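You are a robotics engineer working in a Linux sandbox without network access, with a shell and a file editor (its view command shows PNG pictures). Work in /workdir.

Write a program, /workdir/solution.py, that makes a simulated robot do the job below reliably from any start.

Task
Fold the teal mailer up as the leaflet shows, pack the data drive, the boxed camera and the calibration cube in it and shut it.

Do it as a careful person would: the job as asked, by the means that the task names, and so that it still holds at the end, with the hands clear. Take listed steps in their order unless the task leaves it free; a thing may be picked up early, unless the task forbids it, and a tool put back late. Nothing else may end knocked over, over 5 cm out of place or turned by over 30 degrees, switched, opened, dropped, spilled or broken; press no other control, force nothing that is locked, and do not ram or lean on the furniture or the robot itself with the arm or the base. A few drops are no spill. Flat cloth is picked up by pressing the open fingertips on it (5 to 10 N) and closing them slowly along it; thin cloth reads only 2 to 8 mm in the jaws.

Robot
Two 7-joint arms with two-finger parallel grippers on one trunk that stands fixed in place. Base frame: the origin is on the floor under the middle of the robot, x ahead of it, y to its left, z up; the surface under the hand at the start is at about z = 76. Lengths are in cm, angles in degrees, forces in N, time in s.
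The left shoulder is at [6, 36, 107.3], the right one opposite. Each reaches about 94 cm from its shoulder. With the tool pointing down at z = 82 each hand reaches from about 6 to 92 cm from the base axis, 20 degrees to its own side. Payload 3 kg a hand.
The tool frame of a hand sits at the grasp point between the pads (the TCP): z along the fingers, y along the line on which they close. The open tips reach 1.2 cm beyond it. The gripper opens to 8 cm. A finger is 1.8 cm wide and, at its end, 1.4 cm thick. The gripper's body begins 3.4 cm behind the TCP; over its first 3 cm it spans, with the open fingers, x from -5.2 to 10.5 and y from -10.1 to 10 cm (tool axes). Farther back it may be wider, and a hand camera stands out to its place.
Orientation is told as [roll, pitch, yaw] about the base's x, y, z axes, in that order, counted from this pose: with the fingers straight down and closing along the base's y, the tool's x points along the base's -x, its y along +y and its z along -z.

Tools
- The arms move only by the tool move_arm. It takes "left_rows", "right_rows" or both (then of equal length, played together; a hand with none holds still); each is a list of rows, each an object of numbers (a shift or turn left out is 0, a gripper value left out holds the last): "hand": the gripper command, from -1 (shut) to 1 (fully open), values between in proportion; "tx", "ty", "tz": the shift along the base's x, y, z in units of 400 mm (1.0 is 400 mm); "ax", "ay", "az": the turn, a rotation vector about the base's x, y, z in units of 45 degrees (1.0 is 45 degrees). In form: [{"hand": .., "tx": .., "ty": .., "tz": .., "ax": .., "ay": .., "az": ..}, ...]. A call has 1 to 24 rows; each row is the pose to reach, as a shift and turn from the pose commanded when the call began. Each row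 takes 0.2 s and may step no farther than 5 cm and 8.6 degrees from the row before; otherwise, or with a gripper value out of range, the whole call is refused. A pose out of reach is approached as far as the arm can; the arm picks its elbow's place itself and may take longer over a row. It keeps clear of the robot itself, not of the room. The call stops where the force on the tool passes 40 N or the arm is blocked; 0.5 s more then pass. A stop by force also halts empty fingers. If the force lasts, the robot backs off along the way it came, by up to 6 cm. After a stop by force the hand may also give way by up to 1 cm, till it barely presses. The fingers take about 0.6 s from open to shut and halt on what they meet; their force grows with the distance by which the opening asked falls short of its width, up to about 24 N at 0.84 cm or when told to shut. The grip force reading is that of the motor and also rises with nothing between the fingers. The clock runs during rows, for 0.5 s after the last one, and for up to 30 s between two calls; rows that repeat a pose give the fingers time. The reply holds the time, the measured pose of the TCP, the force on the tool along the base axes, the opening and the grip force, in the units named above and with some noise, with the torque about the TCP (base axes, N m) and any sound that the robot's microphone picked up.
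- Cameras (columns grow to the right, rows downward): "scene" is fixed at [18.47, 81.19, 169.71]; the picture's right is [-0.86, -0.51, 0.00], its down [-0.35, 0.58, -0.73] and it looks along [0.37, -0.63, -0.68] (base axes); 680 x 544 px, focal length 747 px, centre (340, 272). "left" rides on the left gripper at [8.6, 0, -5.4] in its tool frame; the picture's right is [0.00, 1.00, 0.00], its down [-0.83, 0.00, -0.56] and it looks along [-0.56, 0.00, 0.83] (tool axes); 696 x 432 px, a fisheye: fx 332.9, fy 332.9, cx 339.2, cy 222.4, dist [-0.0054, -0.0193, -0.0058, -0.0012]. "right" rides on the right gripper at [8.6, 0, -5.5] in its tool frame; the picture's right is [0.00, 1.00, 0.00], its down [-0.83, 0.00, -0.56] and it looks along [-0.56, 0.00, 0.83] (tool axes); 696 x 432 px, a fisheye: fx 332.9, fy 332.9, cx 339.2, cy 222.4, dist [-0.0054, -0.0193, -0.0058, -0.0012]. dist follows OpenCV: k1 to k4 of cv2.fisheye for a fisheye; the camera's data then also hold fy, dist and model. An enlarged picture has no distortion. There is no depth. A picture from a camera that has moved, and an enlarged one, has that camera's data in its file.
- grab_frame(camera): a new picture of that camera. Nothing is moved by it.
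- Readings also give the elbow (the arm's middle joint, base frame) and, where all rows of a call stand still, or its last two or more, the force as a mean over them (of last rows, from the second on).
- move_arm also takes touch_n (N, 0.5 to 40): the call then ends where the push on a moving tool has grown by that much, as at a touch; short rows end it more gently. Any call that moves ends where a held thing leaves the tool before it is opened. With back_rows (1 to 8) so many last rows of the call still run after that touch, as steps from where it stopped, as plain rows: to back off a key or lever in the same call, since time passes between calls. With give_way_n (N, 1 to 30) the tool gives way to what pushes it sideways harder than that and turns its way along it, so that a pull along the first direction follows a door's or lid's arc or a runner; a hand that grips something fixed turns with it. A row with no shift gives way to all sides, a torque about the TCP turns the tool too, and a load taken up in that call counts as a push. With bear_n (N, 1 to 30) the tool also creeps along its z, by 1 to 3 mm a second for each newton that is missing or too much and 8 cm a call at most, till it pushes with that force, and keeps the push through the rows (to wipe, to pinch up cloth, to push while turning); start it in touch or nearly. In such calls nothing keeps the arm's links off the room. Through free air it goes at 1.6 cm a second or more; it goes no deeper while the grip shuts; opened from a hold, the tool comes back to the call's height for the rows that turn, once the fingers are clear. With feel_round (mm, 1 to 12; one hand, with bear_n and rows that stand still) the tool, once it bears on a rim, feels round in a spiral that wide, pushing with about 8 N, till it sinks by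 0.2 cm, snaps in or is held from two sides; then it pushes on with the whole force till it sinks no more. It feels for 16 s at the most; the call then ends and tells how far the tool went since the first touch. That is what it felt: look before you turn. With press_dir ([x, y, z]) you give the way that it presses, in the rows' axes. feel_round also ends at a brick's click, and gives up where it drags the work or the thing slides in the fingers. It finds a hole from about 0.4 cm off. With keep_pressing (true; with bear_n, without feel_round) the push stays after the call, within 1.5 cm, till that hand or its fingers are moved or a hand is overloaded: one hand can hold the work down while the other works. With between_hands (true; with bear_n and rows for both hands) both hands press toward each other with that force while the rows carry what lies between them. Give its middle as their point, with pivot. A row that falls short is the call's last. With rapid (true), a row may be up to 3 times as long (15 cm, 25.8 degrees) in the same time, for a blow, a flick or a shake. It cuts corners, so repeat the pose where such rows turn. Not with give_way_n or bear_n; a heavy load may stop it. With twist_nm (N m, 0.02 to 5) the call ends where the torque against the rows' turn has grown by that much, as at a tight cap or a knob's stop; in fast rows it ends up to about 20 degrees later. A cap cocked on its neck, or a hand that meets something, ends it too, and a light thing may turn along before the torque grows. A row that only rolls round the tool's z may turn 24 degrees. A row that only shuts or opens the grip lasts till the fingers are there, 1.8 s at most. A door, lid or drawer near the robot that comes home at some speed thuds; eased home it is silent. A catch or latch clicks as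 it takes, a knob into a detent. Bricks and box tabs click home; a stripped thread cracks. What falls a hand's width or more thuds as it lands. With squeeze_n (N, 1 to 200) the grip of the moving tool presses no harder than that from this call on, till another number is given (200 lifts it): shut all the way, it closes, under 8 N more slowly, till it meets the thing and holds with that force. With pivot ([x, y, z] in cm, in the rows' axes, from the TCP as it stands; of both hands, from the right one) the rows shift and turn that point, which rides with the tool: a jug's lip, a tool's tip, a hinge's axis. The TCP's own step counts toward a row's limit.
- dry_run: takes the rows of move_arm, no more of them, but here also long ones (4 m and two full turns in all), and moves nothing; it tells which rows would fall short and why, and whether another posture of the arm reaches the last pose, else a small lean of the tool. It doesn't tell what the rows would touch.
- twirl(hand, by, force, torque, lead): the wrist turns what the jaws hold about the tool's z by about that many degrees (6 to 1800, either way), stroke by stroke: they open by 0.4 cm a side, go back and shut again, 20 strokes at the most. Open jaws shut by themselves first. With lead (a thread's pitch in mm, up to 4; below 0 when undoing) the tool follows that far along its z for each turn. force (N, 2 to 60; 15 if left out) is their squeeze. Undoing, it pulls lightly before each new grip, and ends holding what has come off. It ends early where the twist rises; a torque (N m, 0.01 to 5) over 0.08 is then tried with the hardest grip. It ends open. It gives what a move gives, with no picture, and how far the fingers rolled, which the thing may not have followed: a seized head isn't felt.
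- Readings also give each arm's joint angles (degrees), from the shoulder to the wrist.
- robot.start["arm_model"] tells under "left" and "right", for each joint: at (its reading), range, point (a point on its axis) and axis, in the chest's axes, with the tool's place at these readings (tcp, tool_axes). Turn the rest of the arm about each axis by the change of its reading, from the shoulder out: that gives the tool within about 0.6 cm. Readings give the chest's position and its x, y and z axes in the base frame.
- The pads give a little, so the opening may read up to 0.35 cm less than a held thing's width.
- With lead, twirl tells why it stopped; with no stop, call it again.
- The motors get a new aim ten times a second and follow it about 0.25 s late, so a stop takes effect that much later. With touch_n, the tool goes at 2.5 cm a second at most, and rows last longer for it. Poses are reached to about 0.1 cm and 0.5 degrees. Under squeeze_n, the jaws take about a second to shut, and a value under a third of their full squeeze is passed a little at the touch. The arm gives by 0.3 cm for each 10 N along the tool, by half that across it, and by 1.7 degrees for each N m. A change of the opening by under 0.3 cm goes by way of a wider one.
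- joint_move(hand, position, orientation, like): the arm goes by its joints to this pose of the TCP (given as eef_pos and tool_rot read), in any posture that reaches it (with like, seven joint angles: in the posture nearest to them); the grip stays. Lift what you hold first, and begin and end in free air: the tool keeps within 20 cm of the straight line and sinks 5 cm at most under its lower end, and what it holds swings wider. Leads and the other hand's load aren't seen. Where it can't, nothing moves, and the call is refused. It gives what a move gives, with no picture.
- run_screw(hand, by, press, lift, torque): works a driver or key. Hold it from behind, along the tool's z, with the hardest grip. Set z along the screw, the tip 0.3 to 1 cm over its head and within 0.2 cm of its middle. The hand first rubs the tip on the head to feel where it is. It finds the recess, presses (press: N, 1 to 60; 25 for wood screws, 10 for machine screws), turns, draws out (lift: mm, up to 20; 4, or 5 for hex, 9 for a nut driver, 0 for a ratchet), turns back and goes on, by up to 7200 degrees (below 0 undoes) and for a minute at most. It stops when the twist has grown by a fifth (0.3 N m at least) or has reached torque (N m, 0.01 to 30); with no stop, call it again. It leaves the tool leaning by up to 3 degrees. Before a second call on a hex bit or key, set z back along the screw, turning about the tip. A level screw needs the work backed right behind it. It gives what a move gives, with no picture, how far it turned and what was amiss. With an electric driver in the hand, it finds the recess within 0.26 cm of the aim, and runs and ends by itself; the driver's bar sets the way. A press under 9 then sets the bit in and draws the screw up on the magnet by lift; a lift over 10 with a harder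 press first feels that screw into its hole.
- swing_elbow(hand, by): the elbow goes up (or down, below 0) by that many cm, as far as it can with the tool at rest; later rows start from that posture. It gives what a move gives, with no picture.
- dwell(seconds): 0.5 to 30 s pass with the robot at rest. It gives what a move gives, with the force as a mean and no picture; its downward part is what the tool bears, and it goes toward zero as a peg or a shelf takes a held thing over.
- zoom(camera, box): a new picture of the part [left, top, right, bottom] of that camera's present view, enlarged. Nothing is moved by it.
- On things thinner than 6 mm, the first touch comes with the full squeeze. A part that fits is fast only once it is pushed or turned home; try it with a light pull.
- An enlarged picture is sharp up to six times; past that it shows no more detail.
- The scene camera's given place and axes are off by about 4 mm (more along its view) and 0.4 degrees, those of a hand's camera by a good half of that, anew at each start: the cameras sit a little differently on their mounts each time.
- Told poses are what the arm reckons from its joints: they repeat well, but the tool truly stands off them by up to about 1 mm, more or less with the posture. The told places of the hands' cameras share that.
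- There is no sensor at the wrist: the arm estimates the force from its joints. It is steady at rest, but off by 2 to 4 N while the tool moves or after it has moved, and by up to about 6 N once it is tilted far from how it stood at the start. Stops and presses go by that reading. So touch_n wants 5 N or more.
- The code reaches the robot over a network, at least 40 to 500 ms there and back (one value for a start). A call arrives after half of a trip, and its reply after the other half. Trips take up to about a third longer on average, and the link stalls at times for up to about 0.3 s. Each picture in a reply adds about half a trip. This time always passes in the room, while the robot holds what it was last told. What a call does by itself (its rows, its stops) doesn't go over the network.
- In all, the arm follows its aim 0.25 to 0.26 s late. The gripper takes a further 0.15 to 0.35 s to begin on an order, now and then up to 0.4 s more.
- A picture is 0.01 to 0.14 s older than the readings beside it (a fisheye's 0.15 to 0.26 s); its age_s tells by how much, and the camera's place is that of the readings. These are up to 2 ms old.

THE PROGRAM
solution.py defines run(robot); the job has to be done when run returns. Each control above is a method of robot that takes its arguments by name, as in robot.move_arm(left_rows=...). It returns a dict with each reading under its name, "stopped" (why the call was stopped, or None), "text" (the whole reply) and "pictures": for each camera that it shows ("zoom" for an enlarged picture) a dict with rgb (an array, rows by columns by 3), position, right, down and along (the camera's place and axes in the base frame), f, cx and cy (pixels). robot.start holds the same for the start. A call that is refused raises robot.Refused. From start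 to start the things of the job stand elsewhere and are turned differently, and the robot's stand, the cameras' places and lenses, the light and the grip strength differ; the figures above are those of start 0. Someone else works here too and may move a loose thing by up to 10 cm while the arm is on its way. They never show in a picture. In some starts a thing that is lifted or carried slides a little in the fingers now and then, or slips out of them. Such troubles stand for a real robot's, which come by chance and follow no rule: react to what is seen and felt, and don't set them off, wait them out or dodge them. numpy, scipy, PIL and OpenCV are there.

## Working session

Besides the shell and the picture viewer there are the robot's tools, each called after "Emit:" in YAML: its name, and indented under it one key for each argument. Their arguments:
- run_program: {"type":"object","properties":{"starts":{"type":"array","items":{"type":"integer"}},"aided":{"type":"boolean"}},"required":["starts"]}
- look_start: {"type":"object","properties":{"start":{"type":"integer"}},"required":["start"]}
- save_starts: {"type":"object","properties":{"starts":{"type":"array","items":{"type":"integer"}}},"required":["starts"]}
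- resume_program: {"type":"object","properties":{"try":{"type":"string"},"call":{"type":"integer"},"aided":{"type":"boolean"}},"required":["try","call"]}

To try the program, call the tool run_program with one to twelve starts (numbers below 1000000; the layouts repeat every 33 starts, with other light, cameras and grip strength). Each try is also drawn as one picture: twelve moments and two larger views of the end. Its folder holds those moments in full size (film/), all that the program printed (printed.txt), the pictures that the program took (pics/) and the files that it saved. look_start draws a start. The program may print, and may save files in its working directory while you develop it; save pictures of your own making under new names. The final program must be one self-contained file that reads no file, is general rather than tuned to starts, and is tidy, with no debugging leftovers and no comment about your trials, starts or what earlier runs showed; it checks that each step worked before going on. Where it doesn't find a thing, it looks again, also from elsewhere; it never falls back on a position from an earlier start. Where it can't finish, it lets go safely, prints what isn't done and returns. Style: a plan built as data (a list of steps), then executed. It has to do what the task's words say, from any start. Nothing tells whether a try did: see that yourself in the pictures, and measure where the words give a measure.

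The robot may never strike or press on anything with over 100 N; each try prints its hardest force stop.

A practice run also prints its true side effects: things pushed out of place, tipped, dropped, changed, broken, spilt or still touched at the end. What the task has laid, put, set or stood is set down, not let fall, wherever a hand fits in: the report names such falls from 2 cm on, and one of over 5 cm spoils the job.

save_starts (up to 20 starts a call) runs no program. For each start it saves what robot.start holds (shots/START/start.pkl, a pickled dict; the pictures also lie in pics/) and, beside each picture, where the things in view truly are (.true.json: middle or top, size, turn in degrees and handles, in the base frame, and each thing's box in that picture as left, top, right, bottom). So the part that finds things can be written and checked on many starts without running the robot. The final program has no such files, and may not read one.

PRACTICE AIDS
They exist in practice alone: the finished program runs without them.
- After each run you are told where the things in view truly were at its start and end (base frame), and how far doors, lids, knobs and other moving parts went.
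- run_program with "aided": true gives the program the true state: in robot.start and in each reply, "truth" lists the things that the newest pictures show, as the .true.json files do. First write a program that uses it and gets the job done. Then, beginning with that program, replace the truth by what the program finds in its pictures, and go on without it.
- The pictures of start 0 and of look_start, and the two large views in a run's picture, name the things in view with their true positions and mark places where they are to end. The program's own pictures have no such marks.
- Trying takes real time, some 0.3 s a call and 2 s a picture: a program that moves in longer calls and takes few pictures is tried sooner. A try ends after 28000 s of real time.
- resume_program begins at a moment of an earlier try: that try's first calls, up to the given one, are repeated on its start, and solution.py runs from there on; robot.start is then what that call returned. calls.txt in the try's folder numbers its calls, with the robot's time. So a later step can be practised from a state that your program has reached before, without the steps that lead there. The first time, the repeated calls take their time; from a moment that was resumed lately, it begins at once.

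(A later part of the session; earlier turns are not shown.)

```bash
cd /workdir/dev; cat p4_job.py
```

```text
# ---------------------------------------------------------------- the work

class Bench:
    """What is known of the mailer, and moves given in its axes."""

    def __init__(self, robot):
        self.arms = Arms(robot)
        self.eyes = Eyes(robot, self.arms)
        self.frame, self.bend = None, dict.fromkeys(CREASES, 0.0)
        self.map = self.place = self.holder = None
        self.resting, self.clicks, self.things = set(), dict.fromkeys(NAME, 0), {}

    def world(self, stops):
        return [(self.frame @ stop[0], stop[1]) if isinstance(stop, tuple) else self.frame @ stop for stop in stops]

    def go(self, side, *stops, **options):
        self.go_both({side: stops}, **options)

    def go_both(self, paths, **options):
        self.resting -= set(paths)
        self.arms.move_both({side: self.world(stops) for side, stops in paths.items()}, **options)

    def at(self, side):
        return inv(self.frame) @ self.arms.aim[side]

    def prepare(self, side, *stops):
        self.arms.prepare(side, self.world(stops))

    def touch_down(self, side, depth, force=8.0, step=0.3):
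        require(self.arms.touch(side, shift(0, 0, -depth) @ self.arms.aim[side], force, step),
                "the hand did not meet the card")

    def pinch(self, side):
        require(0.1 < self.arms.jaws(side, 0) < 0.6, "the jaws did not close on the card")

    def vantage(self, side, target, attitude, height):
        """A pose within reach, in the base frame, from which the hand's camera sees the target."""
        sight = attitude[:3, :3] @ (-sin(22), 0, cos(22))
        pose, link = put(attitude, target + sight * height / sight[2], LENS), self.arms.links[side]
        while link.spare(pose) < 3:
            pose = shift(*unit(link.shoulder - pose[:3, 3])[:2], 0) @ pose
        return pose

    def lookout(self, side):
        """The pose, high beside the mailer, from which a hand looks at it and sets out."""
        attitude = rz(heading(self.frame)) @ along_u(side, 8)
        return inv(self.frame) @ self.vantage(side, apply(self.frame, (3, 0, 6)), attitude, 36)

    def aside(self, side):
        pose = put(along_u(side, 10), (-2, side * 27, 22))
        return shift(max(0, 48 - (self.frame @ pose)[0, 3]), 0, 0) @ pose

    def rest(self, *sides):
        paths = {side: [(self.lookout(side), OPEN)] * 3 for side in sides if side not in self.resting}
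        if paths:
            self.go_both(paths)
        self.resting |= set(sides)

    def look(self, *creases):
        """Measures the mailer's place and these creases with the free hands' cameras."""
        sides = [side for side in NAME if side != self.holder]
        self.rest(*sides)
        self.frame, self.bend = self.eyes.measure([self.eyes.grab(side) for side in sides],
                                                  self.frame, self.bend, creases)

    def survey(self):
        """Finds the blank, calibrates the hands' cameras on it and maps the table."""
        everywhere = (57, 14, 0), (9, 11, 17)
        self.frame = self.eyes.search([self.eyes.grab(side) for side in (LEFT, RIGHT, None)], {}, *everywhere)
        views = []
        for side in NAME:
            front = self.vantage(side, apply(self.frame, (6, 0, 0)), rz(heading(self.frame) / 2) @ DOWN, 44)
            self.go(-side, self.aside(-side))
            self.go(side, *[(inv(self.frame) @ front, OPEN)] * 3)
            views.append(self.eyes.grab(side))
            self.rest(side)
        self.rest(*NAME)
        views += [self.eyes.grab(side) for side in NAME]
        self.frame = self.eyes.calibrate(views, self.eyes.search(views, {}, *everywhere))
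        require(min(self.eyes.support([view], self.frame, {}) for view in views) > 0.7, "the blank was not found")
        self.map = TableMap(views, self.frame)

    def glance(self, side):
        """Just before a touch: makes sure that the mailer is still where it was seen."""
        self.go(side, *[self.at(side)] * 2)
        require(self.eyes.confirms(self.eyes.grab(side), self.frame, self.bend), "the mailer has been moved")

    def press(self, side, attitude, u, v, force):
        """Holds the flat card down on the table."""
        spot = put(attitude, (u, v, CARD + HALF_PAD * abs(attitude[2, 0]) + 0.8))
        over = shift(0, side * 2, 12) @ spot
        self.prepare(side, over, spot)
        self.go(side, (over, OPEN))
        self.glance(side)
        self.go(side, spot)
        self.touch_down(side, 1.4)
        self.holder = side
        self.arms.bear(side, force)

    def hold(self, side):
        """Has this hand hold the blank down by the flat side wall on its side."""
        if self.holder != side:
            if self.holder:
                self.unhold()
                self.look()
            self.press(side, along_u(side, 8), 0, side * 18.2, 20)

    def unhold(self):
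        if self.holder:
            side, self.holder = self.holder, None
            self.arms.rise(side, 8)
            self.go(side, self.aside(side))
            self.rest(side)

    def let_go(self):
        """Opens both hands and takes them back and up, from wherever they are."""
        self.holder = None
        for side in set(NAME) - self.resting:
            arms = self.arms
            arms.aim[side] = arms.pose(side)
            if arms.aim[side][2, 3] < TABLE + 28:
                arms.play({side: [(arms.aim[side], min(OPEN, max(arms.gap[side], arms.width(side) + 1.5)))]})
                arms.play({side: [arms.aim[side] @ shift(0, 0, -7)]}, step=2)
                arms.play({side: [shift(0, 0, max(0, TABLE + 30 - arms.aim[side][2, 3])) @ arms.aim[side]]})


class Folding(Bench):
    """From the flat blank to the open box."""

    def find_edge(self, side, spot):
        """Creeps along the table up to the front wall's cut edge; tells how far and how high the finger then is."""
        def lowest():
            corners = [(x, y, TIP) for x in (-HALF_PAD, HALF_PAD) for y in (-FINGER, FINGER)]
            return apply(inv(self.frame) @ self.arms.pose(side), corners)[:, 2].min()

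        self.go(side, spot(3, 0.8))
        self.touch_down(side, 1.0, 6, 0.15)
        floor = lowest() - CARD
        height, pushes = floor + 0.09, []
        self.go(side, spot(3, 1.2), spot(-0.7, 1.2), spot(-0.7, height + 0.3), step=2)
        for depth in np.arange(-0.5, 1.5, 0.2):
            self.go(side, *[spot(depth, height)] * 3)
            pushes.append(-self.arms.force(side) @ self.frame[:3, 0])
            if pushes[-1] - pushes[0] > 4:
                return depth + (7 - pushes[-1] + pushes[0]) / 14, height
            height += 0.4 * (0.08 - lowest() + floor)
        require(False, "the finger did not meet the blank's edge")
        return 0, 0

    def tip_base(self):
        """With the lid held down, tips the base up by the front wall, which breaks both their creases."""
        far = self.frame @ put(along_u(RIGHT, 20), (14.2, -4.5, 0.6))
        s = LEFT if self.arms.links[RIGHT].spare(far) > 2 else RIGHT
        lean, v, radius, top = 15 if s == LEFT else 22, s * 2.8, 11.43 + HINGE_U, 66
        hinge, attitude = vec(HINGE_U, 0, CARD / 2), along_u(s, lean)

        def spot(depth, height):
            return put(attitude, (-11.43 + depth - FINGER, v, height + HALF_PAD * sin(lean)))

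        def hook(angle, gap=OPEN):
            edge = apply(turn((0, 1, 0), angle, hinge), (-11.43, v, 0))
            return put(along_u(s, lean, -24), edge, (0, -s * gap / 2, TIP - 2.2))

        def carry(base, front):
            return (turn((0, 1, 0), base, hinge) @ turn((0, 1, 0), front, vec(-HINGE_U, 0, CARD / 2))
                    @ turn((0, 1, 0), -top, hinge) @ hook(top, CARD))

        self.place = self.map.best_place(self.frame, BLANK_ROOM, BLANK_FOOT)
        self.press(-s, along_u(-s, 20), 14.2, -s * 4.5, 24)
        self.prepare(s, spot(3, 6), spot(0, 0), spot(8, 15), hook(12), hook(40), hook(top),
                     carry(top - 20, 28), carry(20, 63), carry(0, 90))
        first = 12
        if self.bend["back"] < 8:
            self.go(s, (spot(3, 6), 0.0))
            depth, height = self.find_edge(s, spot)

            def arc(angle, reach=radius):
                reach -= CARD * sin(angle)
                return spot(depth + radius - reach * cos(angle), height + reach * sin(angle))

            self.go(s, arc(0), arc(0), *[arc(angle) for angle in sweep(0, 60, 3.5)])
            self.go(s, arc(59, radius + 1.5), step=1)
        else:
            first = min(12, self.bend["back"] - 2)
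        self.go(s, (shift(-3, 0, 4) @ hook(45), OPEN), shift(-2.5, 0, 4) @ hook(first),
                shift(-2, 0, 0) @ hook(first), hook(first), step=2)
        self.go(s, *[hook(angle) for angle in sweep(first, top, 4)])
        self.go(s, *[(hook(top, gap), gap) for gap in sweep(OPEN, 1.0, 0.5)], (hook(top, CARD), 0.0))
        self.pinch(s)
        self.arms.wait(8)
        self.go(s, *[carry(base, (top - base) * 1.4) for base in sweep(top, top - 20, 3)])
        self.holder = None
        self.arms.rise(-s, 3)
        self.go(-s, put(along_u(-s, 20), (14, -s * 18, 12)), self.aside(-s))
        self.go(s, *[carry(base, 90 - base * 62 / (top - 20)) for base in sweep(top - 20, 0, 3)])
        self.bend.update(front=45, back=28)
        self.drag(s)

    def drag(self, side):
        """Slides the mailer to the work place by its pinched front wall, and lets go."""
        grip = self.at(side)
        self.go(side, shift(0, 0, 0.3) @ grip)
        self.frame = self.place
        self.go_both({side: [shift(0, 0, 0.3) @ grip], -side: [self.aside(-side)]}, step=1.0, swing=2.5)
        self.go(side, grip)
        self.arms.jaws(side, OPEN if self.bend["front"] < 70 else 4)
        self.arms.rise(side, 8)
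        self.go(side, self.aside(side))

    def astray(self):
        off = inv(self.place) @ self.frame
        return np.linalg.norm(off[:2, 3]) > 3.5 or abs(heading(off)) > 7

    def handy(self):
        """Whether the folded box stands at the best place for packing."""
        self.place = self.map.best_place(self.frame, BOX_ROOM, BOX_FOOT)
        return not self.astray()

    def fetch(self):
        """Takes the mailer by its front wall and brings it to the work place."""
        self.unhold()
        s = max(NAME, key=lambda side: min(self.arms.links[side].spare(frame @ put(along_u(side), (-5.7, 0, 3)))
                                           for frame in (self.frame, self.place)))
        upright = put(along_u(s, 10), (-HINGE_U - 0.1, s * 2.8, 3.3))

        def grip(angle):
            return turn((0, 1, 0), angle - 90, vec(-HINGE_U, 0, CARD / 2)) @ upright

        first = max(60, self.bend["front"])
        over = grip(first) @ shift(0, 0, -9)
        way = [self.aside(s), (over, 4.0 if first > 60 else 6.0)]
        self.go(-s, self.aside(-s))
        self.prepare(s, *way, upright, inv(self.frame) @ self.place @ upright)
        self.go(s, *way)
        self.glance(s)
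        self.go(s, grip(first))
        self.pinch(s)
        self.go(s, *[grip(angle) for angle in sweep(first, 90, 5)])
        self.drag(s)

    @staticmethod
    def behind(side, end, reach, v, angle, tilt=0.0, inset=1.9):
        """Open jaws along u whose trailing finger bears from outside on the front (end -1) or back (end 1) wall."""
        r, drop = (reach, 1.9) if angle < 90 else (reach - inset, 0.0)
        point = (end * (HINGE_U + r * cos(angle) + 0.15 * sin(angle)), v,
                 0.15 + r * sin(angle) - 0.15 * cos(angle) - drop)
        return put(along_u(side, 8, tilt), point, (0, end * side * OPEN / 2, TIP))

    def front_wall(self):
        """Folds the front wall far over, so that it springs back to upright."""
        def at(angle):
            return self.behind(LEFT, -1, WALL, -3.5, angle,
                               inset=WALL - np.interp(angle, (90, 120, 160), (4.3, 5.2, 3.2)))

        self.hold(RIGHT)
        first = max(28, self.bend["front"] - 15)
        way = [put(along_u(LEFT, 8), (-8, 8, 18)), shift(0, 0, 7) @ at(first)]
        stroke = [at(first)] + [at(angle) for angle in (*sweep(first, 126, 6), *sweep(126, 159, 4))]
        self.prepare(LEFT, *way, *stroke[::4])
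        self.go(LEFT, *way)
        self.go(LEFT, *stroke, step=3)
        self.arms.wait(8)
        self.go(LEFT, *[at(angle) for angle in sweep(159, 70, 8)], shift(0, 0, 6) @ at(70), way[0])
        self.bend["front"] = 89

    def back_wall(self):
        """Swings the lid over the base and presses the back wall down, so that it springs back to upright."""
        reach = 21.85

        def at(angle, inset=1.9):
            return self.behind(LEFT, 1, reach, -1, angle, np.interp(angle, (112, 142, 160), (0, 38, 20)), inset)

        self.hold(RIGHT)
        first = max(12, self.bend["back"] + 0.74 * self.bend["lid"] - 8)
        over = shift(0, 0, 7) @ at(first)
        way = [shift(0, 0, max(0, 22 - over[2, 3])) @ over, over]
        stroke = [at(angle) for angle in (first, *sweep(first, 142, 4))]
        stroke += [at(142, inset) for inset in sweep(1.9, reach - 4.4, 1.2)]
        stroke += [at(angle, reach - 4.4) for angle in sweep(142, 156, 2)]
        back = stroke[-21:][::-1] + [at(angle) for angle in sweep(142, 72, 4)]
        self.prepare(LEFT, *way, *stroke[::3])
        self.go(LEFT, *way)
        self.go(LEFT, *stroke, step=3)
        self.arms.wait(8)
        self.go(LEFT, *back, shift(0, 0, 7) @ at(72))
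        self.bend["back"] = 86

    def ear(self, s, wall):
        """Swings a wall's ear far inward, so that it springs back to square."""
        end, name = 1 if wall == "back" else -1, (wall + " ear", s)
        self.hold(-s)
        hinge = apply(unfold({wall: min(90, self.bend[wall] + 3)})[wall],
                      (end * (HINGE_U + (3.3 if end > 0 else 1)), s * EAR_V, CARD / 2)) * (1, 1, 0)

        def at(angle):
            out, normal = vec(-end * sin(angle), s * cos(angle), 0), vec(end * cos(angle), s * sin(angle), 0)
            if end > 0:
                attitude = rz(s * min(angle, 90)) @ along_u(s, np.interp(angle, (0, 90, 150), (18, 20, 22)))
                point = hinge + np.interp(angle, (90, 125), (3.0, 4.3)) * out + 0.15 * normal + (0, 0, 3.0)
                return put(attitude, point, (-HALF_PAD, s * OPEN / 2, TIP))
            point = hinge + np.interp(angle, (0, 80, 100, 130), (3.6, 4.6, 3.4, 4.3)) * out + 0.15 * normal
            corner = np.interp(angle, (80, 100), (-HALF_PAD, HALF_PAD))
            return put(along_v(s, 18), point + (0, 0, 1.6), (corner, -s * FINGER, TIP))

        first = min(self.bend[name], 50) - 16
        way = [self.aside(s), (shift(0, s * 3, 7) @ at(first), OPEN if end > 0 else 0.0)]
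        stroke = [shift(0, s * 3, 0) @ at(first)] + [at(angle) for angle in (first, *sweep(first, 160, 6))]
        self.prepare(s, *way, *stroke[::3])
        self.go(s, *way)
        self.go(s, *stroke, step=3)
        self.arms.wait(5)
        self.go(s, *[at(angle) for angle in sweep(160, 110, 10)], shift(-max(end, 0), 0, 7) @ at(110),
                put(along_v(s), (-4, s * 16, 14)), self.aside(s))
        self.bend[name] = 90

    def right_back_wall(self):
        """Brings the back wall upright again; folding its ears has leant it outward."""
        def at(angle):
            return self.behind(LEFT, 1, 21.85, 1.0, angle)

        self.hold(RIGHT)
        first = self.bend["back"] + 0.74 * self.bend["lid"] - 9
        stops = [shift(0, 0, 8) @ at(first), at(first)]
        stops += [at(angle) for angle in (*sweep(first, 98, 4), *sweep(98, 80, 4))] + [shift(0, 0, 7) @ at(80)]
        self.prepare(LEFT, *stops)
        self.go(LEFT, *stops)
        self.bend["back"] = 86

    def side_wall(self, s):
        """Rolls the box to get under a side wall, folds that up and over the ears, and pushes its tabs home."""
        if self.holder:
            self.unhold()
            self.look()
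        grip = put(along_u(-s, 10, -1.5), (-HINGE_U - 0.1, -s * 6.4, 3.3))
        gap, roll, attitude = 5.2, 20, along_v(s, 0, -5)

        def rolled(angle):
            return turn((s, 0, 0), angle, vec(0, -s * (HINGE_V + 0.15), 0))

        def up(angle, tip=0.0):
            lean = np.interp(angle + tip, (20, 50, 80), (25, 20, 0))
            lag = np.interp(angle + tip, (20, 60, 76), (1.0, 1.1, 1.9))
            edge = (0, s * (HINGE_V + 12 * cos(angle) + 0.15 * sin(angle)), 0.15 + 12 * sin(angle))
            return put(along_v(s, lean, -5), apply(rolled(tip), edge), (0, -s * (gap / 2 + FINGER), TIP - lag))

        def over(angle):
            r = np.interp(angle, (0, 70, 90), (4.3, 5.2, 6.0))
            point = (0, s * (HINGE_V - r * sin(angle) + 0.15 * cos(angle)), 5.95 + r * cos(angle) + 0.15 * sin(angle))
            return put(attitude, point, (0, -s * (gap / 2 + FINGER), TIP))

        def down(angle):
            r = np.interp(angle, (0, 45, 65, 90), (3.95, 4.3, 4.6, 3.2))
            v = 8.66 - r * cos(angle) - 0.15 * sin(angle)
            opening = 9.48 + 0.3 * cos(angle) - v
            point = (0, s * v, 5.95 - r * sin(angle) + 0.15 * cos(angle))
            return put(attitude, point, (0, -s * opening / 2, TIP)), opening

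        wait = put(along_v(s, 20), (0, s * 28, 14))
        self.prepare(-s, self.aside(-s), shift(0, 0, 9) @ grip, grip, rolled(roll) @ grip)
        self.go_both({-s: [self.aside(-s), (shift(0, 0, 9) @ grip, 4.0)], s: [self.aside(s)]})
        self.glance(-s)
        self.go(-s, grip)
        self.pinch(-s)
        self.prepare(s, wait, up(0, roll), up(55), up(90), over(45), over(90), down(90))
        self.go(s, (wait, gap))
        self.go(-s, *[rolled(angle) @ grip for angle in sweep(0, roll, 4)])
        self.go(s, shift(0, s * 2, -0.5) @ up(0, roll), shift(0, s * 0.5, 0) @ up(0, roll), step=2)
        parts = sweep(0, 1, 0.06)
        self.go_both({s: [up(55 * k, roll * (1 - k)) for k in parts],
                      -s: [rolled(roll * (1 - k)) @ grip for k in parts]})
        self.go(s, *[up(angle) for angle in sweep(55, 90, 5)])
        self.go(s, *[over(angle) for angle in sweep(0, 90, 6)])
        self.go(s, *[down(angle) for angle in sweep(0, 90, 4)])
        self.latch(s)
        self.arms.jaws(s, 3)
        self.arms.rise(s, 6)
        self.arms.jaws(-s, 4)
        self.arms.rise(-s, 8)
        self.go_both({side: [self.aside(side)] for side in NAME})
        self.bend.update({"front": 89, ("outer", s): 90, ("top", s): 84, ("inner", s): 95})

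    def latch(self, side):
        """Squeezes the double wall and strokes it downward till its tabs click into the base."""
        pinched, clicks = self.at(side), 0
        for _ in range(3):
            self.arms.jaws(side, 0)
            clicks += self.arms.heard("click")
            self.arms.jaws(side, 0.85)
            self.go(side, shift(0, 0, 2.9 - pinched[2, 3]) @ pinched, step=0.2)
            clicks += self.arms.heard("click")
            self.arms.play({side: [self.arms.aim[side]] * 8}, bear_n=20)
            clicks += self.arms.heard("click")
            if clicks >= 2:
                break
            self.arms.jaws(side, 2)
            self.go(side, pinched)
        self.clicks[side] = clicks


class Packing(Folding):
    """From the tray into the box."""

    def find(self, item):
        """Looks for an item where it was last seen, and then from other places."""
        near = [self.things[item][:3, 3]] if item in self.things else []
        for x, y in [point[:2] for point in near] + [(60, -24), (72, -12), (50, -30), (52, 4)]:
            self.resting.discard(RIGHT)
            self.arms.move(RIGHT, *[(self.vantage(RIGHT, vec(x, y, TABLE), DOWN, 36), OPEN)] * 3)
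            pose = self.eyes.find(self.eyes.grab(RIGHT), item)
            if pose is not None:
                self.things[item] = pose
                return pose
        raise Trouble("the %s was not found" % item.name)

    def way_to_grip(self, item, pose):
        """The turn of the item's axes and the tilt of the tool with which both it and its place are in reach."""
        def cost(choice):
            grip = self.grip_on(item, choice[1])
            ends = pose @ rz(choice[0]) @ grip, self.frame @ shift(*item.route[-1]) @ grip
            spare = min(self.arms.links[RIGHT].spare(end) for end in ends)
            return 40 * max(0, 1.5 - spare) + 5 * choice[1] + abs(wrap(heading(pose) + choice[0] - 10))

        return min(((spin, tilt) for spin in range(0, 360, 90 if item is CUBE else 180) for tilt in (0, 6, 12, 18)),
                   key=cost)

    @staticmethod
    def grip_on(item, tilt):
        """The tool's pose in the axes of the item, whose origin is the middle of its underside."""
        return put(along_v(RIGHT, 0, -tilt), (-item.behind, 0, item.size[2] - item.depth))

    def pick(self, item):
        """Grips the item; tells the tool's pose in the item's axes, and the tool's tilt."""
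        arms, pose = self.arms, self.find(item)
        for attempt in range(4):
            spin, tilt = self.way_to_grip(item, pose)
            grip = self.grip_on(item, tilt)
            over = shift(0, 0, 9) @ pose @ rz(spin) @ grip
            if attempt == 0:
                arms.move(RIGHT, shift(0, 0, 14) @ over)
                arms.prepare(RIGHT, [over, shift(0, 0, -9) @ over, self.frame @ shift(-3, -17, 7) @ grip,
                                     self.frame @ shift(0, 0, 7) @ grip, self.frame @ shift(0, 0, 0) @ grip])
            arms.move(RIGHT, *[(over, OPEN)] * 3)
            last, pose = pose @ rz(spin), self.eyes.find(self.eyes.grab(RIGHT), item)
            require(pose is not None, "the %s is no longer where it was" % item.name)
            pose = self.things[item] = pose @ rz(round(wrap(heading(last) - heading(pose)) / 90) * 90)
            if np.linalg.norm((pose - last)[:3, 3]) < 1.5:
                break
        goal = pose @ grip
        arms.move(RIGHT, (shift(0, 0, 3.2) @ goal, item.size[1] + 1.6))
        require(not arms.touch(RIGHT, goal, 9, 0.5), "a finger met something beside the " + item.name)
        require(abs(arms.jaws(RIGHT, 0) - item.size[1]) < 0.45, "the jaws did not close on the " + item.name)
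        return grip, tilt

    def pack(self, item):
        self.unhold()
        self.go(LEFT, self.aside(LEFT))
        grip, tilt = self.pick(item)
        attitude, picked = along_v(RIGHT, 0, -tilt), self.at(RIGHT)
        under = item.size[2] - item.depth

        def at(u, v, w):
            return put(attitude, (u - item.behind, v, w))

        route = [at(u, v, w + (tilt / 30 if w < 2.2 else 0)) for u, v, w in item.route]
        u, v, _ = item.route[0]
        low, high = 4.1 + under, 7.1 + under
        self.go(RIGHT, shift(0, 0, 2) @ picked, shift(0, 0, 3.7) @ picked, step=2)
        self.go(RIGHT, at(-3, -17, low), at(-3, -14, high), at(-2, v, high), at(u, v, high), step=3)
        self.go(RIGHT, *route, step=1)
        self.arms.jaws(RIGHT, item.size[1] + 0.6)
        u, v, _ = item.route[-1]
        self.go(RIGHT, at(u, v, 8), at(-3, v, 10), step=2)
        self.things[item] = self.frame @ shift(u, v, CARD)
        self.go(RIGHT, at(-8, -4, 24))

    def packed(self, item):
        """Whether the item lies flat in the box, clear of the way of the wings and the tuck."""
        return self.eyes.packed(self, item)


class Job(Packing):
    """From the packed box to the shut one."""

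    def lid_axes(self, lid):
        """Origin in the middle of the lid's crease, w along the lid, u out of its back."""
        back = self.bend["back"]
        return shift(*apply(unfold({"back": back})["back"], (LID_U, 0, CARD / 2))) @ ry(90 - back - lid)

    def tuck_axes(self, lid, tuck):
        return self.lid_axes(lid) @ shift(0, 0, TUCK_U - LID_U) @ ry(-tuck)

    def tuck_grip(self, side):
        """The pose, in the tuck's axes, that pinches it as near to its middle as the arm reaches."""
        tuck = self.frame @ self.tuck_axes(self.bend["lid"], self.bend["tuck"])
        for lean, v in ((15, 0), (15, 2.5), (20, 4), (27, 5)):
            grip = put(along_u(side, lean), (0, side * v, 2.4))
            if self.arms.links[side].spare(tuck @ grip) > 2.5:
                break
        return grip

    def wing(self, s):
        """With the other hand holding the lid by its tuck, folds a wing far inward."""
        self.unhold()
        lid = self.lid_axes(self.bend["lid"])
        grip = self.tuck_axes(self.bend["lid"], self.bend["tuck"]) @ self.tuck_grip(-s)

        def at(angle):
            r = np.interp(angle, (0, 80, 100, 125), (3.4, 3.8, 3.2, 3.7))
            ahead = r * sin(angle) - 0.15 * cos(angle)
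            gap = min(4.5, ahead + 0.15 + np.interp(angle, (110, 140), (2.0, 0.0))) if angle > 100 else 4.5
            y = np.interp(angle, (82, 98), (gap / 2 + FINGER, gap / 2))
            point = (-ahead, s * (WING_V + r * cos(angle) + 0.15 * sin(angle)), 6.3)
            return lid @ put(along_u(s, 70), point, (-HALF_PAD, -s * y, TIP)), gap

        first = min(self.bend["wing", s], 60) - 20
        start, stroke = at(first)[0], [at(angle) for angle in sweep(first, 158, 6)]
        way = [self.aside(s), (put(along_u(s, 40), (6, s * 22, 17)), 4.5), shift(0, s * 6, 0) @ start]
        self.go(s, self.aside(s))
        self.prepare(-s, grip @ shift(0, 0, -7), grip)
        self.go(-s, (grip @ shift(0, 0, -7), 4.0))
        self.glance(-s)
        self.go(-s, grip)
        self.pinch(-s)
        self.prepare(s, *way, *stroke[::4])
        self.go(s, *way)
        self.go(s, start, step=2)
        self.go(s, *stroke)
        self.arms.wait(3)
        self.go(s, *[at(angle) for angle in sweep(158, 100, 7)], shift(0, s * 7, 1) @ at(100)[0],
                put(along_u(s, 40), (4, s * 23, 18)), self.aside(s))
        self.arms.jaws(-s, 4)
        self.go(-s, grip @ shift(0, 0, -7))
        self.bend["wing", s] = 91

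    def hold_box(self, s):
        """Has this hand bear down on the side wall on its side."""
        if self.holder != s:
            self.unhold()
            spot = put(along_u(s, 40), (0, s * 9.5, 6.15))
            way = [self.aside(s), (shift(0, s * 6, 6) @ spot, 7.0)]
            self.prepare(s, *way, spot)
            self.go(s, *way)
            self.glance(s)
            self.go(s, shift(0, 0, 0.9) @ spot)
            self.touch_down(s, 1.6)
            self.holder = s
            self.arms.bear(s, 22)

    def tuck(self):
        """Bends the tuck, so that a finger can later turn it under the lid."""
        s = RIGHT
        self.hold_box(-s)
        lid, tuck, grip = self.bend["lid"], self.bend["tuck"], self.tuck_grip(s)

        def at(k):
            return self.tuck_axes(lid - k * lid, tuck + k * (78 - tuck)) @ grip

        away, stroke = shift(0, 0, -5), [at(k) for k in sweep(0, 1, 0.05)]
        self.prepare(s, at(0) @ away, at(0), *stroke[3::4])
        self.go(s, (at(0) @ away, 4.0))
        self.go(s, at(0), step=2)
        self.pinch(s)
        self.go(s, *stroke)
        self.arms.wait(4)
        self.go(s, *[at(k) for k in sweep(1, 0.5, 0.05)])
        self.arms.jaws(s, 4)
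        self.go(s, at(0.5) @ away, step=2)
        self.bend["tuck"] = 39

    def shut(self):
        """One finger lowers the lid while the other turns the tuck in behind the front wall."""
        s = RIGHT if self.arms.links[RIGHT].spare(self.frame @ put(along_u(RIGHT), (5, 0, 24))) > 1.5 else LEFT
        self.hold_box(-s)
        gap, attitude = 5.15, along_u(s, 0, -9)

        def lid(angle):
            return shift(5.55, 0, 5.96) @ ry(-angle)

        def on_tuck(angle, bent, r=3.5):
            outer = FINGER * np.interp(angle + bent, (90, 108), (1, 0))
            point = apply(lid(angle) @ shift(0, 0, TUCK_U - LID_U) @ ry(-bent), (0.15, 0, r + outer * 0.6))
            return put(attitude, point, (0, -s * (gap / 2 + outer), TIP))

        def on_both(angle, bent):
            return min((on_tuck(angle, bent, r) for r in np.arange(1, 4.6, 0.02)),
                       key=lambda pose: abs(apply(inv(lid(angle)) @ pose, (0, s * gap / 2, TIP))[0] - 0.15))

        def on_lid(angle):
            return put(attitude, apply(lid(angle), (0.15, 0, 6.0)), (0, s * 3.5, TIP)), 7.0

        def through(pose, *states):
            return [pose(*(a + k * (b - a))) for a, b in zip(np.array(states), np.array(states[1:]))
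                    for k in sweep(0, 1, 4 / max(4, abs(b - a).max()))]

        angle, bent = self.bend["back"] + self.bend["lid"] - 90, self.bend["tuck"]
        first = on_tuck(angle - 8, bent)
        strokes = [through(on_tuck, (angle - 8, bent), (angle + 2, bent), (30, bent + 16), (50, bent + 20), (55, 80)),
                   through(on_both, (55, 85), (55, 112), (62, 112), (72, 104)),
                   [on_lid(72)] * 3 + [on_lid(angle) for angle in sweep(72, 93, 2)]]
        self.prepare(s, shift(0, 0, 5) @ first, first, *sum(strokes, [])[::4])
        self.go(s, (shift(0, 0, 5) @ first, gap), first)
        for stroke in strokes:
            self.go(s, *stroke)
        self.arms.wait(3)
        self.arms.rise(s, 8)
        self.go(s, self.aside(s))
        self.unhold()
        self.bend.update(back=91, lid=90, tuck=88)
```

```bash
cd /workdir/dev; cat p2_see.py p3_eyes.py
```

```text
# ---------------------------------------------------------------- pictures

class Solid:
    """A prism with points along its edges; its sides show bare card except at the given creases."""

    def __init__(self, outline, low, high, creases=None):
        corners = np.array(outline, float)
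        hull = cv2.convexHull(corners.astype(np.float32))[:, 0].astype(float)
        planes, bare = [(0, 0, 1, high), (0, 0, -1, -low)], [False, False]
        for a, b in zip(hull, np.roll(hull, -1, 0)):
            normal = vec(b[1] - a[1], a[0] - b[0]) / np.linalg.norm(b - a)
            planes.append((*normal, 0, normal @ a))
            bare.append(creases is not None and all(abs(normal @ (a - point)) > 0.01 for point in creases))
        self.planes = np.array(planes + planes[:1] * (12 - len(planes)), float)
        self.bare = np.array(bare + [False] * (12 - len(bare)))
        points, ways = [], []
        for a, b in zip(corners, np.roll(corners, -1, 0)):
            count = round(np.linalg.norm(b - a) / 0.6)
            for k in (np.arange(count) + 0.5) / max(count, 1):
                points += [(*(a + k * (b - a)), z) for z in (low, high)]
                ways += [(*(b - a), 0)] * 2
        self.points, self.ways = np.array(points), np.array(ways)
        self.corners = np.array([(*corner, z) for corner in corners for z in (low, high)])
        middle = hull.mean(0)
        self.inside = np.array([(*(middle + 0.8 * (point[:2] - middle)), high) for point in points[::8]])


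def creases_of(name):
    return [vec(*point) for child, (parent, point, _, _) in PANELS.items() if parent and name in (child, parent)]


SLABS = {name: Solid(panel[3], 0, CARD, creases_of(name)) for name, panel in PANELS.items()}


def mailer_parts(frame, bend):
    return {name: (frame @ pose, SLABS[name]) for name, pose in unfold(bend).items()}


def cast(parts, eye, rays):
    """For each ray: how far it runs, the part that it hits (-1 for none) and whether it hits bare card."""
    planes = np.array([solid.planes for _, solid in parts])
    poses = np.array([pose for pose, _ in parts])
    normals = planes[..., :3] @ poses[:, :3, :3].transpose(0, 2, 1)
    room = planes[..., 3] + (normals * (poses[:, None, :3, 3] - eye)).sum(-1)
    rate = (rays @ normals.reshape(-1, 3).T).reshape(len(rays), *room.shape) + 1e-12
    run = room / rate
    entries = np.where(rate < 0, run, -np.inf)
    entry = entries.max(-1)
    entry[(entry > np.where(rate > 0, run, np.inf).min(-1)) | (entry < 0)] = np.inf
    index, part = np.arange(len(rays)), entry.argmin(1)
    depth = entry[index, part]
    bare = np.array([solid.bare for _, solid in parts])[part, entries[index, part].argmax(-1)]
    return depth, np.where(np.isfinite(depth), part, -1), bare


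def unit(vectors):
    return vectors / (np.linalg.norm(vectors, axis=-1, keepdims=True) + 1e-12)


def ramp(x, low, high):
    return np.clip((x - low) / (high - low), 0, 1)


class View:
    """One picture, its camera, and the parts of the robot that may be in it."""

    def __init__(self, picture, balls, side=None):
        self.side, self.picture = side, picture
        self.told = shift(*picture["position"])
        self.told[:3, :3] = Rotation.from_matrix(
            np.transpose([picture[axis] for axis in ("right", "down", "along")])).as_matrix()
        self.pose = self.told
        outside = np.linalg.norm(balls[0] - self.told[:3, 3], axis=1) > balls[1] + 1
        self.balls = balls[0][outside], balls[1][outside]
        self.rgb = cv2.GaussianBlur(picture["rgb"].astype(np.float32), (0, 0), 0.7)
        red, green, blue = np.log(self.rgb + 4).transpose(2, 0, 1)
        self.cool, self.blue = green - red, blue - green
        self.teal = ramp(self.cool, 0.2, 0.4) * ramp(-self.blue, -0.28, -0.16)
        self.wood = ramp(-self.cool, 0.1, 0.2) * ramp(self.cool, -0.58, -0.5) * ramp(-self.blue, 0.3, 0.45)
        self.signal = self.rgb[..., 1] - self.rgb[..., 0]

    def project(self, points):
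        x, y, z = np.moveaxis((points - self.pose[:3, 3]) @ self.pose[:3, :3], -1, 0)
        radius, camera = np.hypot(x, y) + 1e-9, self.picture
        angle = np.arctan2(radius, z)
        if camera.get("model") == "fisheye":
            out = angle * np.polyval([*camera["dist"][::-1], 1], angle ** 2)
        else:
            out = np.tan(angle)
        out = np.where(angle < 1.02, out, 99) / radius
        return camera["cx"] + camera["f"] * out * x, camera["cy"] + camera.get("fy", camera["f"]) * out * y

    def read(self, layer, points, beyond=0.0):
        """The values of a layer of the picture where these points appear."""
        column, row = self.project(points)
        return ndimage.map_coordinates(layer, [row - HALF_PIXEL, column - HALF_PIXEL], order=1, cval=beyond)

    def shows(self, points):
        """Which points are in the picture and not behind the robot."""
        column, row = self.project(points)
        rays, to_balls = points - self.pose[:3, 3], self.balls[0] - self.pose[:3, 3]
        along = unit(rays) @ to_balls.T
        behind = (along > 0) & (along < np.linalg.norm(rays, axis=-1)[..., None]) \
            & ((to_balls ** 2).sum(1) - along ** 2 < self.balls[1] ** 2)
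        rows, columns = self.cool.shape
        return ~behind.any(-1) & (abs(column - columns / 2) < columns / 2 - 4) & (abs(row - rows / 2) < rows / 2 - 4)


HALF_PIXEL = 0.5


class Outline:
    """The points at which a model's coloured faces should end in a view, and where they are seen to end."""

    def __init__(self, view, parts, names, signal, colour, reach):
        self.view, eye, listed = view, view.pose[:3, 3], list(parts.values())
        self.names = list(names)
        owner = np.concatenate([[list(parts).index(name)] * len(parts[name][1].points) for name in names])
        points = self.place(parts)
        ways = np.vstack([parts[name][1].ways @ parts[name][0][:3, :3].T for name in names])
        rays, far = unit(points - eye), np.linalg.norm(points - eye, axis=1)
        across = unit(np.cross(rays, ways))
        pixel = 1 / view.picture["f"]
        depth, part, bare = (x.reshape(2, -1) for x in cast(
            listed, eye, np.vstack([rays + across * k * pixel for k in (-0.5, 0.5)])))
        own, void = (part == owner) & ~bare, (part < 0) | bare
        keep = (own & void[::-1]).any(0) & (depth > far - 1).all(0) & view.shows(points)
        self.keep, self.owner = keep, owner[keep]
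        self.across = (across * np.where(own[0], 1, -1)[:, None])[keep]
        steps = np.arange(-reach - 2, reach + 2.1, 0.5)
        lines = points[keep, None] + (self.across * far[keep, None] * pixel)[:, None] * steps[:, None]
        values, tint = view.read(signal, lines, np.nan), view.read(colour, lines)
        fall = np.nan_to_num(values[:, :-2] - values[:, 2:])
        worth = np.minimum(fall[:, 3:-3], 25) + 0.05 * fall[:, 3:-3]
        worth *= (fall[:, 3:-3] >= np.maximum(fall[:, 2:-4], fall[:, 4:-2])) * ramp(tint[:, :-8], 0.2, 0.7)
        index = np.arange(len(worth))
        best = (worth * np.exp(-(steps[4:-4] / reach) ** 2)).argmax(1)
        before, peak, after = (fall[index, best + k] for k in (2, 3, 4))
        self.offset = steps[4 + best] + 0.25 * (after - before) / np.maximum(2 * peak - before - after, 1e-3)
        self.found = worth[index, best] > 3.5
        self.pixel = pixel
        self.inner = self.across @ view.pose[:3, :3]

    def place(self, parts):
        return np.vstack([apply(parts[name][0], parts[name][1].points) for name in self.names])

    def misses(self, parts, pose):
        """How far, in pixels, each point of the model in this state is off the edge that was found for it."""
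        rays = unit((self.place(parts)[self.keep] - pose[:3, 3]) @ pose[:3, :3])
        return ((rays * self.inner).sum(1) / self.pixel - self.offset)[self.found]

    def support(self, within=1.5):
        return self.found & (abs(self.offset) < within)


CREASES = [name for name in PANELS if name != "base"]
Item = namedtuple("Item", "name size depth behind route")
DRIVE = Item("data drive", (8.0, 4.5, 1.8), 1.0, 0.6, ((0.5, -2.9, 1.85),))
CAMERA = Item("boxed camera", (10.0, 3.6, 2.6), 1.1, 0.8,
              ((0, 2.4, 2.4), (0, -0.8, 2.4), (0, 3.4, 2.4), (0.4, 3.4, 1.9)))
CUBE = Item("calibration cube", (2.8, 2.8, 2.8), 0.9, 0.0, ((-1, -0.5, 3.15),))


def lying(x, y, yaw, z=TABLE):
    return shift(x, y, z) @ rz(yaw)


def carried_by(name):
    """The panel and all panels that hang on it."""
    return [name] + [panel for child in CREASES if PANELS[child][0] == name for panel in carried_by(child)]


def spread(points, places):
    """The points, in base axes, at each of the places (x, y, yaw) on the table."""
    turned = (points[:, 0] + 1j * points[:, 1]) * np.exp(1j * np.radians(places[:, 2:]))
    return np.stack([turned.real + places[:, :1], turned.imag + places[:, 1:2],
                     np.broadcast_to(points[:, 2] + TABLE, turned.shape)], -1)


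def grid(middle, steps, counts):
    axes = [m + step * np.arange(-count, count + 1) for m, step, count in zip(middle, steps, counts)]
    return np.stack(np.meshgrid(*axes, indexing="ij"), -1).reshape(-1, len(axes))


class Eyes:
    """Finds things by fitting their models to the pictures."""

    def __init__(self, robot, arms):
        self.robot, self.arms = robot, arms
        self.mounts = {side: np.zeros(6) for side in NAME}

    @staticmethod
    def mounted(view, mount):
        return view.told @ shift(*mount[:3]) @ turn(mount[3:], 1)

    def grab(self, side=None):
        """A new view from a hand's camera, or from the fixed one."""
        camera = NAME.get(side, "scene")
        view = View(self.robot.grab_frame(camera=camera)["pictures"][camera], self.arms.balls(), side)
        if side:
            view.pose = self.mounted(view, self.mounts[side])
        return view

    @staticmethod
    def outlines(views, parts, names, reach):
        return [Outline(view, parts, names, view.signal, view.teal, reach) for view in views]

    def support(self, views, frame, bend, names=PANELS):
        """The share of the model's outline that lies on edges in the pictures."""
        found = np.concatenate([o.support() for o in self.outlines(views, mailer_parts(frame, bend), names, 3)])
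        return found.sum() / (len(found) + 10)

    @staticmethod
    def search(views, bend, middle, counts):
        """The place, round about the given one, at which the mailer covers the most teal."""
        points = np.vstack([apply(pose, solid.inside) for pose, solid in mailer_parts(np.eye(4), bend).values()])
        for steps in ((3, 3, 10), (1, 1, 3), (0.4, 0.4, 1)):
            places, counts = grid(middle, steps, counts), (3, 3, 4)
            spots = spread(points, places)
            middle = places[sum(view.read(view.teal - view.wood, spots).sum(1) for view in views).argmax()]
        return lying(*middle)

    def fit(self, views, frame, bend, creases, names=PANELS, reaches=(8, 4, 2.5)):
        """Refines the mailer's place and these creases till the outline of the named panels lies on the edges."""
        def state(x):
            return frame @ lying(*x[:3], 0), {**bend, **{name: bend[name] + d for name, d in zip(creases, x[3:])}}

        def misses(x):
            parts = mailer_parts(*state(x))
            return np.concatenate([o.misses(parts, o.view.pose) for o in outlines] + [x[:3], x[3:] / 6])

        x = np.zeros(3 + len(creases))
        for reach in reaches:
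            outlines = self.outlines(views, mailer_parts(*state(x)), names, reach)
            x = optimize.least_squares(misses, x, loss="cauchy", f_scale=reach / 4, max_nfev=8).x
        return state(x)

    def calibrate(self, views, frame):
        """Finds how the hands' cameras really sit, from views of the flat blank; tells where that lies."""
        def poses(x):
            return [self.mounted(view, x[3:9] if view.side == LEFT else x[9:]) for view in views]

        def misses(x):
            parts = mailer_parts(frame @ lying(*x[:3], 0), {})
            return np.concatenate([o.misses(parts, pose) for o, pose in zip(outlines, poses(x))] + [x[3:] * 4])

        x = np.zeros(15)
        for reach in (10, 5, 3, 2.5):
            for view, pose in zip(views, poses(x)):
                view.pose = pose
            outlines = self.outlines(views, mailer_parts(frame @ lying(*x[:3], 0), {}), PANELS, reach)
            x = optimize.least_squares(misses, x, loss="cauchy", f_scale=reach / 4, max_nfev=10).x
        self.mounts = {LEFT: x[3:9], RIGHT: x[9:]}
        return frame @ lying(*x[:3], 0)


class TableMap:
    """Where the table is and where it is bare, the mailer's own place counting as bare."""

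    CELL, CORNER, SHAPE = 0.5, vec(15, -70), (210, 290)

    def __init__(self, views, frame):
        cells = np.dstack([np.indices(self.SHAPE).transpose(1, 2, 0) * self.CELL + self.CORNER,
                           np.full(self.SHAPE, TABLE)])
        wood = np.any([view.read(view.wood, cells) > 0.5 for view in views], 0)
        blank = np.zeros(self.SHAPE, np.uint8)
        for _, _, _, outline in PANELS.values():
            corners = (apply(frame, [(*corner, 0) for corner in outline])[:, :2] - self.CORNER) / self.CELL
            cv2.fillPoly(blank, [corners[:, ::-1].round().astype(np.int32)], 1)
        blank = ndimage.binary_dilation(blank)
        labels, _ = ndimage.label(ndimage.binary_opening(ndimage.binary_closing(wood | blank), iterations=2))
        bare = labels == np.bincount(labels[blank & (labels > 0)]).argmax()
        table = np.zeros(self.SHAPE, np.uint8)
        top = ndimage.binary_opening(bare & wood & ~ndimage.binary_dilation(blank), iterations=2)
        cv2.fillPoly(table, [cv2.convexHull(np.argwhere(top)[:, ::-1].astype(np.int32))], 1)
        self.inward = ndimage.distance_transform_edt(table) * self.CELL
        self.room = ndimage.distance_transform_edt(bare | (self.inward < 1.6)) * self.CELL

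    def read(self, layer, points):
        return ndimage.map_coordinates(layer, np.moveaxis((points[..., :2] - self.CORNER) / self.CELL, -1, 0), order=1)

    def best_place(self, frame, keep_clear, stands_on):
        """The handiest place that the mailer can be slid to; keep_clear has rows of u, v and the room needed."""
        now = vec(*frame[:2, 3], heading(frame))
        places = np.vstack([now, grid((53, 16, 0), (1, 1, 4), (14, 18, 5))])
        points, needed = keep_clear * (1, 1, 0), keep_clear[:, 2]
        cost = (((places - (53, 9, 0)) / (5, 8, 6)) ** 2).sum(1)
        cost += 4 * np.maximum(0, 0.8 - self.read(self.inward, spread(stands_on, places)).min(1)) ** 2 * 10
        cost += 10 * np.maximum(0, needed - self.read(self.room, spread(points, places))).max(1) ** 2
        on_way = np.minimum(np.minimum(needed, 1), self.read(self.room, spread(points, now[None])))
        pinch = vec(-HINGE_U, 0, 0)[None]
        for k in (0.2, 0.4, 0.6, 0.8):
            between = now + k * (places - now)
            between[:, :2] += (k * spread(pinch, places) + (1 - k) * spread(pinch, now[None])
                               - spread(pinch, between))[:, 0, :2]
            cost += 10 * np.maximum(0, on_way - self.read(self.room, spread(points, between))).max(1) ** 2
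        cost[0] -= 1
        return lying(*places[cost.argmin()])


def footprint(panels, *more):
    return np.array([(*point[:2], 1.8) for name in panels for point in SLABS[name].points[::6]] + list(more))


WING_ROOM = [(6.4, s * 13.0, 7.0) for s in NAME]
BLANK_ROOM = footprint([name for name in PANELS if name not in carried_by("lid")], (26, -6, 1), (26, 6, 1), *WING_ROOM)
BLANK_FOOT = np.array([(u, v, 0) for u in (-5.8, 5.8) for v in (-20, 20)])
BOX_ROOM = np.array([(u, v, 7.0) for u in (-3, 0, 5.7) for v in (-9.5, 9.5)] + WING_ROOM)
BOX_FOOT = np.array([(u, v, 0) for u in (-5.0, 5.8) for v in (-9.5, 9.5)])
```

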